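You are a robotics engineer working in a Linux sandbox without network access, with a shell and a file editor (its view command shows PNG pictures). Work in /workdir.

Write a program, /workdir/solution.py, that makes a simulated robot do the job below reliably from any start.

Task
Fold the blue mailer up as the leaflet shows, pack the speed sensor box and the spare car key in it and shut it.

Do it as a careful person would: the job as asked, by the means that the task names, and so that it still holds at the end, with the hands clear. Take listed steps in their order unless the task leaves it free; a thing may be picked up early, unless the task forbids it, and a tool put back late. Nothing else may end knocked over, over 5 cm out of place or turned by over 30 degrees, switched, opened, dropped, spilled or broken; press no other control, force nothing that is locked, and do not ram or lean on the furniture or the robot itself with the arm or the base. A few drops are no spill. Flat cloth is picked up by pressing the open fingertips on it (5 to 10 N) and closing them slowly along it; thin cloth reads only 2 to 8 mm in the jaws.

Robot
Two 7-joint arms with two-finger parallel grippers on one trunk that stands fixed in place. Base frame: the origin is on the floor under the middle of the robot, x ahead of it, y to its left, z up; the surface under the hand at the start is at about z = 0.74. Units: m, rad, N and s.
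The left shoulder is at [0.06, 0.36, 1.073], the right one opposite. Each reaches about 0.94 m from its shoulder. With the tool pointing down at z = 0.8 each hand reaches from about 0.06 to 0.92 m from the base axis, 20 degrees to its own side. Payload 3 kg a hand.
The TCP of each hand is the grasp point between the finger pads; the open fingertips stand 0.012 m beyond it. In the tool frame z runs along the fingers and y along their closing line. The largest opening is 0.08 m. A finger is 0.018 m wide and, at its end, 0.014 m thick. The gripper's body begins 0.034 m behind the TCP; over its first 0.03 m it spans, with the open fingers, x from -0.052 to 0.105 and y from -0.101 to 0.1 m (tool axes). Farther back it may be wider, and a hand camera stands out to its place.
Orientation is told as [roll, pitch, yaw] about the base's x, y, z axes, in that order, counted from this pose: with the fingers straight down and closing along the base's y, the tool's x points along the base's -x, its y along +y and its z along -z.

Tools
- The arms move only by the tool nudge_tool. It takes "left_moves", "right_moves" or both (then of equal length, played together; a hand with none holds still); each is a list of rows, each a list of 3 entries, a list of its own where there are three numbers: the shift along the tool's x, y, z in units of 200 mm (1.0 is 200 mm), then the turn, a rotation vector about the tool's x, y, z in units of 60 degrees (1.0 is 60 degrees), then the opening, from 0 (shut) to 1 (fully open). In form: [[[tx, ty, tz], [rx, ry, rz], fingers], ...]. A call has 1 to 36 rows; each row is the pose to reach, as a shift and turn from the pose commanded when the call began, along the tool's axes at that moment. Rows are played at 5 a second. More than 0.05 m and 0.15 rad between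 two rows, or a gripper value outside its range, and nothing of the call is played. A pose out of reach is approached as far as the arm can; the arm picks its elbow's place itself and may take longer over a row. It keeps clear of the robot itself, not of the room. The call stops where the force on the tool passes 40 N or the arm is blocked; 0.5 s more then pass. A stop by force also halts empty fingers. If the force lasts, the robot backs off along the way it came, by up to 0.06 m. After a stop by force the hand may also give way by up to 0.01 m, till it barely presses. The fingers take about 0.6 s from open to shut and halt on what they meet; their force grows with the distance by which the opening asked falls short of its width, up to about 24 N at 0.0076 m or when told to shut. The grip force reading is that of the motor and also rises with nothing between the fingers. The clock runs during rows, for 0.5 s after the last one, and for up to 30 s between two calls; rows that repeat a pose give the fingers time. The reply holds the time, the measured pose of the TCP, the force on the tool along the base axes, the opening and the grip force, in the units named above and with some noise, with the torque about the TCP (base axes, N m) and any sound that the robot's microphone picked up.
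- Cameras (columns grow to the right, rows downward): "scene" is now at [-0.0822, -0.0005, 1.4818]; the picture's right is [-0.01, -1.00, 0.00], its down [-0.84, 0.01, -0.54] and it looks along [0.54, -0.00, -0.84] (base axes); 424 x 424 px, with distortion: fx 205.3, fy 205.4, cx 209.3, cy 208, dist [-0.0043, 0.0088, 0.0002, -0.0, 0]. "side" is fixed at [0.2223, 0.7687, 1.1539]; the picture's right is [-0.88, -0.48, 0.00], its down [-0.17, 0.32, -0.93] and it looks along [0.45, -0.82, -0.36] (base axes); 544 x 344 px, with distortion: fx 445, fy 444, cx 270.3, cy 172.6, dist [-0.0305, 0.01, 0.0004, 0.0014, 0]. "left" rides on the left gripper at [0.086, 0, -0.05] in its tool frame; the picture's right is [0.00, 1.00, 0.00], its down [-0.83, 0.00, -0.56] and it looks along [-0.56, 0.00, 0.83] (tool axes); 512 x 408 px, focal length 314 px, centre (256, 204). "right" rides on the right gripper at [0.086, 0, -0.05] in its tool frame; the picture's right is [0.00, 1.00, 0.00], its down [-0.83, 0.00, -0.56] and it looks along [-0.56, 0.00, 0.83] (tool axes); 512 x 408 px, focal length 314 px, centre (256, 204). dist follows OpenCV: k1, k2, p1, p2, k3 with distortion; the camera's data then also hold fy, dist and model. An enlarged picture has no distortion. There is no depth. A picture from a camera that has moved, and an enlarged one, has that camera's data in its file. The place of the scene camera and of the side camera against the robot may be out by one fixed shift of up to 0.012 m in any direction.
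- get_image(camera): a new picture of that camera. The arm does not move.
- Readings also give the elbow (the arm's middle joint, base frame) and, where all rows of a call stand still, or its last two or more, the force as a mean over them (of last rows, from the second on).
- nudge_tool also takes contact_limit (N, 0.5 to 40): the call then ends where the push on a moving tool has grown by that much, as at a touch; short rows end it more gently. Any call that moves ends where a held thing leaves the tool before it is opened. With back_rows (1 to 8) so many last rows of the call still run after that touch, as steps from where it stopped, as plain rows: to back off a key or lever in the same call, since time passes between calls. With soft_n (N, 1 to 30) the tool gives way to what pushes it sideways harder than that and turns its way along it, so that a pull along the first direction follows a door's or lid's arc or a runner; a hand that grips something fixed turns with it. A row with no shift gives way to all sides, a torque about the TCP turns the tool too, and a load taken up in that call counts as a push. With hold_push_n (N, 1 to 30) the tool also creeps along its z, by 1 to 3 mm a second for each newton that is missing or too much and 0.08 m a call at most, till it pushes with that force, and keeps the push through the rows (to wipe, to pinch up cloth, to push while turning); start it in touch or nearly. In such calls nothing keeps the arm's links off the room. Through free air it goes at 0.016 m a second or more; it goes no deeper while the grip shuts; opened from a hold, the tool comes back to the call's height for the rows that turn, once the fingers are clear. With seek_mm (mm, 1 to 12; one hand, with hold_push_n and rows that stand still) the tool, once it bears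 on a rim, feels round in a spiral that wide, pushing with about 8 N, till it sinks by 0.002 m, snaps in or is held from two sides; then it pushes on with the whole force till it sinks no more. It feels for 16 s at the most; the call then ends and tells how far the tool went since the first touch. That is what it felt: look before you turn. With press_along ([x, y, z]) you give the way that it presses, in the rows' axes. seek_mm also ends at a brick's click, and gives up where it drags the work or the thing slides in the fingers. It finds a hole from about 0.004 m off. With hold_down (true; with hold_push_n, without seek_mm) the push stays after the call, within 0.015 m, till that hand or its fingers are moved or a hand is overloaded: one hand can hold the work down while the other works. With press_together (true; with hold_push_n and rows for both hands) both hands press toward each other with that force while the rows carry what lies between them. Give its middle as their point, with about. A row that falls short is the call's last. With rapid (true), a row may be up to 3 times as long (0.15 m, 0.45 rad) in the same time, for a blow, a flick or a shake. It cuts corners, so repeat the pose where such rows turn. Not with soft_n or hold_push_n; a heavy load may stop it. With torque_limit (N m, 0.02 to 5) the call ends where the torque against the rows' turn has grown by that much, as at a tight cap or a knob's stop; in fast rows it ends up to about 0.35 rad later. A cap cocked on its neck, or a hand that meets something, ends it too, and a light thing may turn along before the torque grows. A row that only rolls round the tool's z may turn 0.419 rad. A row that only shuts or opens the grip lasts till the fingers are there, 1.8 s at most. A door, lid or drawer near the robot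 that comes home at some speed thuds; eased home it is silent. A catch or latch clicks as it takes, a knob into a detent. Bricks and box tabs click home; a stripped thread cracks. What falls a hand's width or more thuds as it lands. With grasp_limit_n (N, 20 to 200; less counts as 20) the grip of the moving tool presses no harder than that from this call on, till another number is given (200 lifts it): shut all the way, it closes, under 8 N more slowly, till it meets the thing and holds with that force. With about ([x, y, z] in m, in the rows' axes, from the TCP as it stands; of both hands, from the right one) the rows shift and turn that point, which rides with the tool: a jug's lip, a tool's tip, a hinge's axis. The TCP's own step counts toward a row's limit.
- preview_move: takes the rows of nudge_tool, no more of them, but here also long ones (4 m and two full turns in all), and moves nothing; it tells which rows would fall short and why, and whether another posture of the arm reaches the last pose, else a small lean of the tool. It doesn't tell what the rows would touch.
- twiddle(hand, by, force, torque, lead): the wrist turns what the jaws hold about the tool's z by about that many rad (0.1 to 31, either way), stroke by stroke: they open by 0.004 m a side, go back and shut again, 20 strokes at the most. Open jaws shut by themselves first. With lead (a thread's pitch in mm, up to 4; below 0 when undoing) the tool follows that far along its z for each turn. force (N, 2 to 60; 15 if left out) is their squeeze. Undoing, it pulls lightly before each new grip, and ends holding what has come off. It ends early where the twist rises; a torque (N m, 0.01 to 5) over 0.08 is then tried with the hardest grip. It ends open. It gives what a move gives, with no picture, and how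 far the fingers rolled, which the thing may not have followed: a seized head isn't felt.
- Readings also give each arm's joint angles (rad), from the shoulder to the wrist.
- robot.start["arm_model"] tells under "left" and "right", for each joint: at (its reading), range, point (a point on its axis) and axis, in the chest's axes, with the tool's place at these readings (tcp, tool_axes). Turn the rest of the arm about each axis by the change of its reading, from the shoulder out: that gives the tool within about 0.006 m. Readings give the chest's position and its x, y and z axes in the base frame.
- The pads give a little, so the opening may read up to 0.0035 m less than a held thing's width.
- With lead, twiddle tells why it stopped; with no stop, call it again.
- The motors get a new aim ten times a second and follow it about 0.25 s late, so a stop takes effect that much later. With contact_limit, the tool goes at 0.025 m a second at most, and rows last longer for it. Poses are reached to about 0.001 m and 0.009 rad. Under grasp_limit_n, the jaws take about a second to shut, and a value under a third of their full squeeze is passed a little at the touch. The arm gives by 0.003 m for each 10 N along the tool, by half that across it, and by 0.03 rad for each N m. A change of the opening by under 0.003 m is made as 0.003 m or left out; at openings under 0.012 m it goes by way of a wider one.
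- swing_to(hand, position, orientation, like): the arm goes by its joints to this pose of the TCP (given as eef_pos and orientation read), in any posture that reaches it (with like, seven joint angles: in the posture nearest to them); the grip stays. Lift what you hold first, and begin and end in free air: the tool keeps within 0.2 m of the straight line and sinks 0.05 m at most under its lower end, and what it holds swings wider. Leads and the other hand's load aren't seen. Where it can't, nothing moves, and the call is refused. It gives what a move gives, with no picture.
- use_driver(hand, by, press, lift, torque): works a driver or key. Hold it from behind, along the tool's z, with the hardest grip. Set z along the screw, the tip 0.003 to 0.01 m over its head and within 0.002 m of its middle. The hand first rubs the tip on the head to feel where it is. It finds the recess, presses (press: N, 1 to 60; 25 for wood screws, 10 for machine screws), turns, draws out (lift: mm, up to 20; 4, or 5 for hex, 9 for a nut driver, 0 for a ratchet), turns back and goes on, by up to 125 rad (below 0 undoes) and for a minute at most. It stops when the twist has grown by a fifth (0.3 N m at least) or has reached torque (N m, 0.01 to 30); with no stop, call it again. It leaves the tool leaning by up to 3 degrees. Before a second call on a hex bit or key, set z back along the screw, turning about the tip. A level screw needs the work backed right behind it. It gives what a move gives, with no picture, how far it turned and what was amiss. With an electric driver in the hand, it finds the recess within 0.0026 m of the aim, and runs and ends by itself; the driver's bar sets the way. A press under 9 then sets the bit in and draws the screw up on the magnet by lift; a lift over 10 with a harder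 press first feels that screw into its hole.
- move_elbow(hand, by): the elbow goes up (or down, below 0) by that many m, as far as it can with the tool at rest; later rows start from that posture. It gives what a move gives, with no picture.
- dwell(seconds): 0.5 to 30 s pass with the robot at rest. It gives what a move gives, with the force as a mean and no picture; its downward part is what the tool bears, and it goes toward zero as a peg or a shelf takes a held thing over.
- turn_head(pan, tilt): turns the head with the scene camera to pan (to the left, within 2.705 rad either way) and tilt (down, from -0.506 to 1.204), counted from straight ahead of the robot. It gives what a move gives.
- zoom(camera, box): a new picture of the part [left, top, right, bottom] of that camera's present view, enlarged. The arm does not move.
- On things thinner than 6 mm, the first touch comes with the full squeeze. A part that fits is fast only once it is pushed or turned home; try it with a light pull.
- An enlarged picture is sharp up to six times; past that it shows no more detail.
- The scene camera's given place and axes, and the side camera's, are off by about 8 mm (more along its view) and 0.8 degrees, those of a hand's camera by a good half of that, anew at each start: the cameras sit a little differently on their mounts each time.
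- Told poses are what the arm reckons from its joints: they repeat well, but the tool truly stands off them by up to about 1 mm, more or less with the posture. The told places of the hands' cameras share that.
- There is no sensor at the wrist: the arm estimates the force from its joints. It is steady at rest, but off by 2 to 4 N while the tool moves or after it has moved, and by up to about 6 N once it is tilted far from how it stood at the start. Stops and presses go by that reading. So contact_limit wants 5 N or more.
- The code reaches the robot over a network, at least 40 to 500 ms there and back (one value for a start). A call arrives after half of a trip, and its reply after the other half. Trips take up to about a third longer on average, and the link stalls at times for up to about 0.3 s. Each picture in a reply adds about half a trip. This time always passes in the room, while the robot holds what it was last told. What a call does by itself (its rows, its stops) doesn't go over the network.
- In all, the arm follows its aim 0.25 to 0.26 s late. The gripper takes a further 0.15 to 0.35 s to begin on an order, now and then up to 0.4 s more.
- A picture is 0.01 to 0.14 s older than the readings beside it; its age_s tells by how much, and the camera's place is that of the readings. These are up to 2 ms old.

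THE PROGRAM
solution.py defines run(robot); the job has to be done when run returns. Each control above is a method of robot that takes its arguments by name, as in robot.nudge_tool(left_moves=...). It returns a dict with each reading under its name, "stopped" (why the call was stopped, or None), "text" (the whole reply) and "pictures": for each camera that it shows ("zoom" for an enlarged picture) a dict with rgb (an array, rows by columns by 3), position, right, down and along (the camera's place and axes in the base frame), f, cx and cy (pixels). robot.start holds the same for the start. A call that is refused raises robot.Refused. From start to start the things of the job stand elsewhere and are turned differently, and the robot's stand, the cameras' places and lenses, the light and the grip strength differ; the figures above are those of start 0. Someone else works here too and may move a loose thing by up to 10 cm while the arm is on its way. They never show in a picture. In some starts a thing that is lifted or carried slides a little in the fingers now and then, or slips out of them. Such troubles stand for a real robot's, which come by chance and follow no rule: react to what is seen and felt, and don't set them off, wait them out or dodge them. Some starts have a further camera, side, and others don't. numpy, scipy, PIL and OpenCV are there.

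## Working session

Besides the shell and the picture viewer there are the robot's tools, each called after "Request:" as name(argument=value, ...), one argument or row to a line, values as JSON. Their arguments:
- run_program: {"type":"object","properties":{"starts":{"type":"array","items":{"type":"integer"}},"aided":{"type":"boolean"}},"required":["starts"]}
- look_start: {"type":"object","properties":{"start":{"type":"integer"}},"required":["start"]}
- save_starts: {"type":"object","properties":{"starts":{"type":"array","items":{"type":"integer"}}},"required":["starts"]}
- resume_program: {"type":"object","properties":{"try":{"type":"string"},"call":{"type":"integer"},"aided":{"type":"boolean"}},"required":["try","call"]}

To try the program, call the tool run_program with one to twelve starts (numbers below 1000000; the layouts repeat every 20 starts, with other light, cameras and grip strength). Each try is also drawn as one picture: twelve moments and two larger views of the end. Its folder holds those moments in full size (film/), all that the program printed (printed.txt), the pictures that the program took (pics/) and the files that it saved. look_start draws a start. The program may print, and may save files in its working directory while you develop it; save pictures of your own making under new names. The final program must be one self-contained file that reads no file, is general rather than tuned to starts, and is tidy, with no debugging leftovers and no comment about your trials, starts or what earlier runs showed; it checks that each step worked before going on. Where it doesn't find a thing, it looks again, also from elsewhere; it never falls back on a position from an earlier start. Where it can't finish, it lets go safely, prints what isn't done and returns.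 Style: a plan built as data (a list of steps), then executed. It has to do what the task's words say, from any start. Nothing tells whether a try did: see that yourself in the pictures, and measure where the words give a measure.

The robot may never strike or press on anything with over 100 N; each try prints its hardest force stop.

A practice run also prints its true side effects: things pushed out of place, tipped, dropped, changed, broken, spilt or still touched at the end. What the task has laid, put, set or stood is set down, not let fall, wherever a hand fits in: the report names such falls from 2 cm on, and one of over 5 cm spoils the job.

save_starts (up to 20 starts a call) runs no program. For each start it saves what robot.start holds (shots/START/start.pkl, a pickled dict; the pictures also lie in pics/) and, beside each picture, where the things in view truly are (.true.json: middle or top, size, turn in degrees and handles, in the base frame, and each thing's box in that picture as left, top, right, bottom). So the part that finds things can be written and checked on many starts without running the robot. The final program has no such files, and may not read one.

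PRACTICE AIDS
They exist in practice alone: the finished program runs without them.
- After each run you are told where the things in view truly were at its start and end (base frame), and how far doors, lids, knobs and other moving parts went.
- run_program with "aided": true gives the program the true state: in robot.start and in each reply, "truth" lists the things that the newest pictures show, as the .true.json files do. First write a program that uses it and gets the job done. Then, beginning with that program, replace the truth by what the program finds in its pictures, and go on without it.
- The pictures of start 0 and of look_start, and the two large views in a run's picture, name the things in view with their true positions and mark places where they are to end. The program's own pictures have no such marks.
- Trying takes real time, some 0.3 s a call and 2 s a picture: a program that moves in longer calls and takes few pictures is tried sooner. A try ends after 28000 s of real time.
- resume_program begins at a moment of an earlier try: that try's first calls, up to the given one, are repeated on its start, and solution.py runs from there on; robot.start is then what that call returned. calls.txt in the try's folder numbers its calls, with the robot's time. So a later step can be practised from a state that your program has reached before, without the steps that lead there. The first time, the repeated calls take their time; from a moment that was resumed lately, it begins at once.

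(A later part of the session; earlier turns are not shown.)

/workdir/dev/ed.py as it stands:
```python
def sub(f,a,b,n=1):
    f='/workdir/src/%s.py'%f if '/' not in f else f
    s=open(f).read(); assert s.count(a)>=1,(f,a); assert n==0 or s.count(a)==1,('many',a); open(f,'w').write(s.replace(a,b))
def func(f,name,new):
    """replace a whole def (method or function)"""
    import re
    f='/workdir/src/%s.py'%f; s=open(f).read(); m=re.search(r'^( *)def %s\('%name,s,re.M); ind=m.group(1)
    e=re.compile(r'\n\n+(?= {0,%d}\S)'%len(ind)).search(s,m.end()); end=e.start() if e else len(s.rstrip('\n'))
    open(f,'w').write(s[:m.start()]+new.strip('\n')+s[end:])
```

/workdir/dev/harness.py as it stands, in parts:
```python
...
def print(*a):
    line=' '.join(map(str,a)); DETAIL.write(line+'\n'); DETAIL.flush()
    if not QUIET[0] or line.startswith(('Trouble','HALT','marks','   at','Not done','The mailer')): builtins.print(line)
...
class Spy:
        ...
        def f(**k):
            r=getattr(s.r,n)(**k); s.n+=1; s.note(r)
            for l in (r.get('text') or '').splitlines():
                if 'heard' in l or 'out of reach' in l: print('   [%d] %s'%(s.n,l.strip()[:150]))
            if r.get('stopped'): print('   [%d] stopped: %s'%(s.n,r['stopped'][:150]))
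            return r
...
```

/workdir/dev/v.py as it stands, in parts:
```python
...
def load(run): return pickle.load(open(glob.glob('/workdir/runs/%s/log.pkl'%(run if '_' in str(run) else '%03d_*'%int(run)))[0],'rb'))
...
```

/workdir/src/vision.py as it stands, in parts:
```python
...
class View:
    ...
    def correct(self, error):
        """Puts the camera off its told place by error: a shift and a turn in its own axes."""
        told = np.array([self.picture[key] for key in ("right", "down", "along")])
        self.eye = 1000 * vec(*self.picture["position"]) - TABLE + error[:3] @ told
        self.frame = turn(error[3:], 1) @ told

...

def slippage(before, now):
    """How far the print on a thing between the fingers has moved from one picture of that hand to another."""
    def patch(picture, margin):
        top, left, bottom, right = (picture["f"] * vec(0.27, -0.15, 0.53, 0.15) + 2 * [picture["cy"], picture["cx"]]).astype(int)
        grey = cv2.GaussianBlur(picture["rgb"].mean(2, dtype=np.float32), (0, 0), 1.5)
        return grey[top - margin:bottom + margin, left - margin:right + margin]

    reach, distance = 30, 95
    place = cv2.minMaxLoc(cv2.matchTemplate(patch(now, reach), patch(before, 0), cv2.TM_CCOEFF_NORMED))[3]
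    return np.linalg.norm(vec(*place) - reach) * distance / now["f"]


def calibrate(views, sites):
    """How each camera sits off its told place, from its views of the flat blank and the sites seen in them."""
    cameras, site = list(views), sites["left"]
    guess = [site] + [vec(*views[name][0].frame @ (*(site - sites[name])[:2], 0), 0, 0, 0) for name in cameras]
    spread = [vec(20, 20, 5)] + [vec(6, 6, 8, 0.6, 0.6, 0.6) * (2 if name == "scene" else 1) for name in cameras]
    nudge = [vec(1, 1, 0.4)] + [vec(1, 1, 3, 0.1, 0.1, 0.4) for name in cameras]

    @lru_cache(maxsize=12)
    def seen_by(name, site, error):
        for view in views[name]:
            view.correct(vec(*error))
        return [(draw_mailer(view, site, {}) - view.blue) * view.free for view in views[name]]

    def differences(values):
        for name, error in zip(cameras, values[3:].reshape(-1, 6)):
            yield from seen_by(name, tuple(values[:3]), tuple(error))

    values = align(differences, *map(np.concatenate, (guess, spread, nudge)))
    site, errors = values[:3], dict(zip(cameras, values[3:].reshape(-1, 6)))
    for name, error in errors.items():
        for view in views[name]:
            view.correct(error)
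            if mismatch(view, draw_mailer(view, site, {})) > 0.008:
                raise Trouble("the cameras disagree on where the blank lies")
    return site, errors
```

```bash
cd /workdir; awk '/^== 15/,/HALT/' runs/085_start105/detail.txt | grep -E 'slippage|pick|item|speed' | cut -c1-100 | tr '\n' ';'; echo; grep -h -B1 -A1 'stopped' runs/085_start116/detail.txt | cut -c1-160; grep '^== ' runs/085_start116/detail.txt | cut -c1-140; cat > /tmp/q.py <<'EOF'
import pickle,glob,numpy as np
np.set_printoptions(precision=1,suppress=True,linewidth=200)
L=pickle.load(open('runs/085_start114/log.pkl','rb'))
last=None
for e in [e for e in L if e[0]=='q' and 94<=e[1]<=135]:
    if last is None or abs(np.array(e[3])-last).max()>0.05: print(e[1],np.array(e[3]))
    last=np.array(e[3])
EOF
python3 /tmp/q.py; grep -m3 'out of reach' runs/085_start114/detail.txt | cut -c1-30; python3 dev/dry.py 525 | cut -c1-130
```

```text
    | speed [ 29. -11.  13.] yaw 0 tilt 0 | spare [-191. -405.    8.] yaw -10 tilt 0;   item spare err [ 2.7 -2.7  4. ];Trouble at 'pack the spare car key': injected in pick row 3/3;   item spare err [ 2.5 -2.5  2.4];   item spare err [-0.3 -0.4  0.1];   pick 0.038;   slippage 9.1;   item spare err [ 1.8 -1.3  1.8];   item spare err [-0.7 -0.6  0.4];   pick 0.019;   slippage 9.1;   item spare err [ 0.9 -1.5  1. ];   item spare err [-0.7 -0.9  0.5];   pick 0.011;   slippage 9.1;
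   trouble t234 n121 back 11 lid 8 | 555 -11 0 | j1 -0.1 1.0 | lag [0.1 0.3 5.5] F [ 0. -1. 10.] gap 79.4
   [127] stopped: stopped in row 4 (right hand): the force on the tool passed its limit at 40 N (the readings are from after the stop); the commanded pose is no
   trouble t239 n128  | 554 -11 1 | j1 -0.1 1.0 | lag [0. 0. 0.] F [1. 1. 1.] gap 79.6
== 0 survey t46 n22  | 715 102 127 | j1 -0.4 -0.4
== 1 feel_table t86 n33  | 716 102 127 | j1 -0.0 -0.0
== 2 put_aside t109 n50  | 716 102 127 | j1 -0.1 -0.0
== 3 put_aside t138 n67  | 716 102 127 | j1 -0.1 -0.1
== 4 place_blank t212 n110  | 559 -11 0 | j1 -0.2 -0.1
== 5 raise_back t298 n159 back 40 | 548 -11 0 | j1 -0.1 -0.2
== 6 fold_front t382 n201 front 78 back 40 | 549 -10 0 | j1 -0.1 -0.1
== 7 fold_back t458 n234 front 78 back 87 bearL -14 bearR -14 | 548 -10 0 | j1 -0.2 -0.1
== 8 draw_to t507 n263 front 88 back 82 bearL -14 bearR -14 | 611 1 0 | j1 -0.2 0.1
== 9 fold_ears t680 n325 front 88 back 70 fearL 96 bearL 80 bearR -10 | 621 -2 3 | j1 -0.2 -0.2
== 10 fold_ears t781 n363 front 88 back 72 fearL 96 bearL 80 fearR 94 bearR 87 | 626 3 4 | j1 -0.2 -0.1
== 11 stand_back t907 n438 front 79 back 73 fearL 96 bearL 80 fearR 94 bearR 86 | 635 8 2 | j1 -0.2 -0.1
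95 [-0.   0.2  0.   2.2 -0.   0.8  0. ]
99 [0.  0.2 0.  2.1 0.2 0.8 0.6]
106 [-0.   0.1  0.   2.   0.2  1.   0.6]
107 [-0.1  0.2 -0.   2.   0.   0.9  0.2]
108 [-0.   0.2  0.   2.2 -0.   0.8  0. ]
120 [ 0.2  0.4 -0.2  1.9  0.7  0.9  2.1]
121 [ 1.   1.1 -1.3  1.8  1.5  1.6  2.1]
128 [ 1.   1.1 -1.5  1.8  1.5  1.8  2.1]
129 [ 1.1  1.2 -1.6  1.7  1.2  1.6  0.7]
130 [ 1.3  1.1 -1.6  2.1  1.2  1.4 -0.7]
131 [-0.1  0.2  0.1  2.2 -0.   0.8  0. ]
   [121] left hand out of reac
Trouble at 'raise the back wal
   [143] left hand out of reac
edge 525
5 raise_back far (695, (808, 27, 84, 0, 68, 0)) near 399 j6 0.17 clear (18, 'cam', 'l7') 
6 fold_front far 564 near 352 j6 -0.01 clear (12, 'palm', 'cam') 
7 fold_back far (707, (817, 28, 76, 0, 30, 0)) near 437 j6 0.24 clear (74, 'palm', 'cap') 
8 draw_to far 487 near 379 j6 -0.26 clear (999,) 
9 fold_ears far 591 near 417 j6 0.2 clear (79, 'palm', 'palm') 
10 fold_ears far 603 near 417 j6 0.14 clear (79, 'palm', 'palm') 
11 stand_back far (710, (779, -40, 233, 0, 0, 0)) near 487 j6 0.83 clear (104, 'l7', 'palm') 
12 fold_side far 542 near 458 j6 0.13 clear (34, 'palm', 'palm') 
13 fold_side far 543 near 438 j6 0.18 clear (32, 'palm', 'palm') 
14 pack_sensor far 566 near 438 j6 0.19 clear (200, 'palm', 'palm') 
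15 settle_sensor far 657 near 438 j6 0.19 clear (999,) 
16 pack_key far 572 near 461 j6 0.4 clear (186, 'palm', 'palm') 
17 fold_wing far 650 near 449 j6 -0.09 clear (53, 'palm', 'l7') 
18 fold_wing far 652 near 392 j6 -0.01 clear (8, 'palm', 'cam') 
19 fold_flap far 673 near 487 j6 0.83 clear (88, 'l7', 'cam') 
20 shut far (707, (666, 15, 221, 21, 0, 90)) near 415 j6 0.26 clear (37, 'cap', 'l7') 
```

```bash
cd /workdir && ls runs/085_start105/pics | tail -30 | tr '\n' ' '; ls runs/085_start105/pics | wc -l
```

```text
626_zoom.json 626_zoom.png 630_right.json 630_right.png 632_right.json 632_right.png 635_right.json 635_right.png 638_right.json 638_right.png 639_scene.json 639_scene.png 640_scene.json 640_scene.png 641_zoom.json 641_zoom.png 642_side.json 642_side.png 643_zoom.json 643_zoom.png 654_scene.json 654_scene.png 655_scene.json 655_scene.png 656_zoom.json 656_zoom.png 657_side.json 657_side.png 658_zoom.json 658_zoom.png 378
```

```bash
cd /workdir && P=runs/085_start105/pics; python3 - <<'EOF'
import cv2,json,numpy as np
P='/workdir/runs/085_start105/pics/'
o=[]
for n in('635','638'):
    im=cv2.imread(P+n+'_right.png'); c=json.load(open(P+n+'_right.json')); f=c.get('f') or c.get('fx'); 
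    t,l,b,r=(f*np.array([.27,-.15,.53,.15])+2*[c['cy'],c['cx']]).astype(int); print(im.shape,f,t,l,b,r)
    cv2.rectangle(im,(l,t),(r,b),(0,0,255),1); o.append(im)
cv2.imwrite('/workdir/pics/m.png',np.hstack(o))
EOF
```

```text
(408, 512, 3) 313.5 288 208 370 303
(408, 512, 3) 313.5 288 208 370 303
```

View /workdir/pics/m.png

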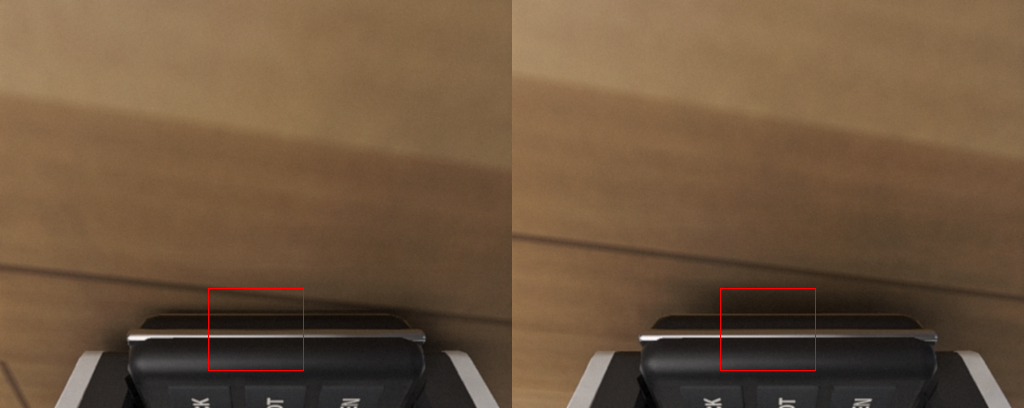

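```bash
cd /workdir && cat > /tmp/e.py <<'EOF'
exec(open('/workdir/dev/ed.py').read())
func('vision','slippage','''
def slippage(before, now):
    """How far a thing has moved along the pads from one picture of the hand that holds it to another."""
    def patch(picture, margin):
        top, left, bottom, right = (picture["f"] * vec(0.33, -0.15, 0.55, 0.15) + 2 * [picture["cy"], picture["cx"]]).astype(int)
        grey = cv2.GaussianBlur(picture["rgb"].mean(2, dtype=np.float32), (0, 0), 1.5)
        return grey[top - margin:bottom + margin, left:right]

    reach, distance = 25, 95
    likeness = cv2.matchTemplate(patch(now, reach), patch(before, 0), cv2.TM_CCOEFF_NORMED)
    return abs(np.argmax(likeness) - reach) * distance / now["f"]
''')
EOF
cp src/vision.py /tmp/vision_old.py; python3 /tmp/e.py; cat > /tmp/q.py <<'EOF'
import cv2,json,glob,re,os,numpy as np
vec=lambda *a:np.array(a,float)
def get(f):
    s=open(f).read(); i=s.index('def slippage'); d={'cv2':cv2,'np':np,'vec':vec}; exec(s[i:s.index('def calibrate')],d); return d['slippage']
old,new=get('/tmp/vision_old.py'),get('src/vision.py')
def pic(f):
    c=json.load(open(f[:-4]+'.json')); c['rgb']=cv2.imread(f)[:,:,::-1]; c['f']=c.get('f') or c['fx']; return c
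out=[]
for d in sorted(glob.glob('runs/07[79]*')+glob.glob('runs/08[145]*')):
    s=''
    for h in('left','right'):
        F=sorted(glob.glob(d+'/pics/*_%s.png'%h)); P=[json.load(open(f[:-4]+'.json'))['position'] for f in F]
        for i,p in enumerate(P):
            if p[2]<0.74+0.075 and p[2]>0.79:   # gripped on the table
                for j in (i+1,i+2):
                    if j<len(P) and (0.812<P[j][2]<0.83 and j==i+1 or 0.88<P[j][2]<0.90 and j==i+2 and 0.812<P[j-1][2]<0.83):
                        a,b=pic(F[i]),pic(F[j]); o,n=old(a,b),new(a,b); out.append(n)
                        if max(o,n)>0.7: s+=' %s%s %.1f/%.1f'%(h[0],os.path.basename(F[j])[:3],o,n)
    if s: print(d[5:],s)
print(len(out))
EOF
python3 /tmp/q.py
```

```text
079_start18  r295 9.1/0.0
084_start109  r338 7.6/7.6
085_start105  r580 9.1/0.0 r609 9.1/0.0 r638 9.1/0.0
93
```

```bash
cd /workdir && wc src/*.py && cat src/core.py
```

```text
  240  1257  9851 src/core.py
   97   608  4135 src/model.py
  770  4402 38600 src/steps.py
  266  1735 13865 src/vision.py
 1373  8002 66451 total
import re
from collections import namedtuple
from contextlib import suppress
from functools import lru_cache

import cv2
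import numpy as np
from scipy import sparse
from scipy.spatial.transform import Rotation
from scipy.stats import theilslopes

# Lengths are in mm and angles in degrees; heights count from the table top.
TABLE = np.array([0.0, 0.0, 740.0])
SHOULDER = np.array([60.0, 360.0])        # the left one, from above
TIP = np.array([0.0, 0.0, 12.5])          # fingertips, in the tool frame
DOWN = np.diag([-1.0, 1.0, -1.0])         # tool axes with the fingers straight down
X, Y, Z = np.eye(3)
HAND = {1: "left", -1: "right"}
SQUEEZE = 20                              # N; a harder grip crushes the sensor's carton
STIFFNESS = 3.0                           # N per mm along the tool


class Trouble(Exception):
    """A step did not go as planned."""


class OutOfReach(Trouble):
    """A hand fell short of its pose."""


def vec(*values):
    return np.array(values, float)


def turn(axis, degrees):
    return Rotation.from_rotvec(np.radians(degrees) * np.asarray(axis, float)).as_matrix()


def sin(degrees):
    return np.sin(np.radians(degrees))


def cos(degrees):
    return np.cos(np.radians(degrees))


def wrap(degrees, period=360.0):
    return (degrees + period / 2) % period - period / 2


def span(first, last, step):
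    return np.linspace(first, last, int(np.ceil(abs(last - first) / step)) + 1)


# ---------------------------------------------------------------- hand poses
# A pose is [x, y, z, lean x, lean y, yaw, opening]: the point between the
# fingertips, the way the wrist leans, the turn about the tool and the jaw gap.

def axes(p):
    return turn((-p[4], p[3], 0), 1) @ turn(Z, p[5]) @ DOWN


def pose(x, y, z, lean=(0, 0), yaw=0, gap=0, point=(0, 0, 0)):
    """The pose that puts a point of the hand (tool axes, from the tips) at x, y, z."""
    p = vec(x, y, z, *lean, yaw, gap)
    p[:3] -= axes(p) @ vec(*point)
    return p


def pose_of(tips, frame, near_yaw, gap):
    up = -frame[:, 2]
    lean = up[:2] / max(np.hypot(*up[:2]), 1e-9) * np.degrees(np.arccos(np.clip(up[2], -1, 1)))
    level = turn((lean[1], -lean[0], 0), 1) @ frame @ DOWN
    yaw = near_yaw + wrap(np.degrees(np.arctan2(level[1, 0], level[0, 0])) - near_yaw)
    return vec(*tips, *lean, yaw, gap)


def swung(p, axis, degrees, pivot):
    """A pose turned about an axis through pivot."""
    spin = turn(axis, degrees)
    return pose_of(vec(*pivot) + spin @ (p[:3] - pivot), spin @ axes(p), p[5], p[6])


def shifted(p, x=0, y=0, z=0, back=0, gap=None):
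    q = p + vec(x, y, z, 0, 0, 0, 0)
    q[:3] -= back * axes(p)[:, 2]
    q[6] = p[6] if gap is None else gap
    return q


def inward(side, p):
    """The level direction from a place to the shoulder on that side."""
    way = SHOULDER * (1, side) - p[:2]
    return way / np.linalg.norm(way)


def in_reach(side, p):
    """Whether a hand that points down gets to a place on the table."""
    return np.linalg.norm(SHOULDER * (1, side) - p[:2]) < 785


def placed(site, p, side=1):
    """A pose given in the frame at site (x, y, heading), mirrored for side -1."""
    p = p * vec(1, side, 1, 1, side, side, 1)
    spin = turn(Z, site[2])[:2, :2]
    return vec(*(site[:2] + spin @ p[:2]), p[2], *(spin @ p[3:5]), p[5] + site[2], p[6])


def legs_at(site, side, legs):
    """Poses placed at site, with the speeds between them left as they are."""
    return [leg if np.isscalar(leg) else placed(site, leg, side) for leg in legs]


class Rig:
    """Both arms, driven through poses; hands are named by their side, 1 or -1."""

    def __init__(self, robot):
        self.robot = robot
        self.reading = robot.start
        self.clicks = 0
        self.table = {side: TABLE.copy() for side in HAND}      # as each arm reckons it
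        self.aim = {side: self.measured(side, 0) for side in HAND}

    def tool(self, side):
        """Measured axes and TCP of a hand."""
        name = HAND[side]
        spin = Rotation.from_euler("xyz", self.reading[name + "_orientation"]).as_matrix()
        return spin @ DOWN, 1000 * vec(*self.reading[name + "_eef_pos"]) - self.table[side]

    def measured(self, side, near_yaw):
        frame, tcp = self.tool(side)
        return pose_of(tcp + frame @ TIP, frame, near_yaw, self.gap(side))

    def gap(self, side):
        return 1000 * self.reading[HAND[side] + "_opening"]

    def squeeze(self, side):
        return self.reading[HAND[side] + "_finger_force"]

    def limbs(self):
        """Capsules (end, end, radius) that cover both arms."""
        for side, name in HAND.items():
            frame, tcp = self.tool(side)
            jaw = self.gap(side) / 2 + 7
            roll = turn(Z, side * np.degrees(self.reading[name + "_joint angles"][6]))
            wrist = roll @ (88, 0, -207)
            for first, last, radius in (((0, jaw, 0), (0, jaw, -30), 22), ((0, -jaw, 0), (0, -jaw, -30), 22),
                                        ((0, -80, -65), (0, 80, -65), 48), ((86, 0, -55), (-25, 0, -110), 42),
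                                        ((0, 0, -130), (0, 0, -250), 68), (wrist - 75 * roll[:, 1], wrist + 75 * roll[:, 1], 70)):
                yield tcp + frame @ first, tcp + frame @ last, radius
            yield tcp + frame @ wrist, 1000 * vec(*self.reading[name + "_elbow"]) - TABLE, 105

    def settle(self, side):
        """Takes the measured pose of a hand as its aim, as the robot does after a stop."""
        self.aim[side][:6] = self.measured(side, self.aim[side][5])[:6]

    def level(self, side, height):
        """Counts the heights of a hand anew, now that it rests on something of a known height."""
        error = self.measured(side, 0)[2] - height
        if abs(error) > 2.4:
            raise Trouble("the fingers do not rest where they should")
        self.table[side][2] += error
        self.aim[side] = shifted(self.aim[side], z=-error)

    def swing(self, side, p, elbow_out=0.35):
        """Takes a free hand to a pose by its joints, with the elbow up and turned out by that many rad."""
        self.reading = self.robot.swing_to(
            hand=HAND[side], position=((shifted(p, back=TIP[2])[:3] + self.table[side]) / 1000).tolist(),
            orientation=Rotation.from_matrix(axes(p) @ DOWN).as_euler("xyz").tolist(),
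            like=[-elbow_out, -0.15, elbow_out, 2.5, 0.0, 0.8, 0.0])
        self.aim[side] = p

    def set_elbow(self, side, elbow_out):
        self.swing(side, self.aim[side], elbow_out)

    def rows(self, side, poses, speed):
        rows, last = [], self.aim[side]
        for p in poses:
            shift = np.linalg.norm(shifted(p, back=TIP[2])[:3] - shifted(last, back=TIP[2])[:3])
            swing = np.linalg.norm(p[3:5] - last[3:5]) + abs(p[5] - last[5])
            count = max(1, int(np.ceil(max(shift / (speed / 5), swing / 8.2) - 1e-6)))
            rows += [last + (p - last) * (i + 1) / count for i in range(count)]
            last = p
        return rows

    def play(self, paths, carrying=False, **limits):
        """Plays rows for one or both hands. Only a hand that is carrying minds what leaves its fingers."""
        length = max(map(len, paths.values()))
        paths = {side: rows + rows[-1:] * (length - len(rows)) for side, rows in paths.items()}
        while length := len(next(iter(paths.values()))):
            count = min(length, 36)
            while any(abs(rows[count - 1][3:6] - self.aim[side][3:6]).sum() > 170 for side, rows in paths.items()):
                count -= 1
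            moves = {HAND[side] + "_moves": [self.row(side, p) for p in rows[:count]] for side, rows in paths.items()}
            self.reading = self.robot.nudge_tool(**moves, **limits, grasp_limit_n=SQUEEZE)
            self.clicks += "heard: click" in self.reading["text"]
            stop = self.reading["stopped"] or next(
                (line for line in self.reading["text"].splitlines() if "out of reach" in line), None)
            if stop:
                count = min(count, int((re.findall(r"row (\d+)", stop) or [count])[0]))
            for side, name in HAND.items():
                if side in paths:
                    self.aim[side] = paths[side][count - 1].copy()
                if stop and (side in paths or name + " hand" in stop):
                    self.settle(side)
            if not stop:
                paths = {side: rows[count:] for side, rows in paths.items()}
            elif "left the tool" in stop and not carrying:
                paths = {side: [self.aim[side] + (rows[count - 1] - self.aim[side]) * share for share in (1 / 3, 2 / 3, 1)]
                         + rows[count:] for side, rows in paths.items()}
            else:
                raise (OutOfReach if "out of reach" in stop else Trouble)(stop)

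    def row(self, side, p):
        start, frame = shifted(self.aim[side], back=TIP[2])[:3], axes(self.aim[side])
        return [((shifted(p, back=TIP[2])[:3] - start) @ frame / 200).tolist(),
                (Rotation.from_matrix(frame.T @ axes(p)).as_rotvec(degrees=True) / 60).tolist(),
                float(np.clip(p[6] / 80, 0, 1))]

    def move(self, side, *legs, **options):
        """Moves through legs: poses, each with the last speed (mm/s) named before it."""
        self.play({side: self.route(side, legs)}, **options)

    def move_both(self, legs):
        self.play({side: self.route(side, own) for side, own in legs.items()})

    def route(self, side, legs):
        rows, start, speed = [], self.aim[side], 220
        for leg in legs:
            if np.isscalar(leg):
                speed = leg
            else:
                rows += self.rows(side, [leg], speed)
                self.aim[side] = leg
        self.aim[side] = start
        return rows

    def wait(self, seconds):
        self.reading = self.robot.dwell(seconds=seconds)
```

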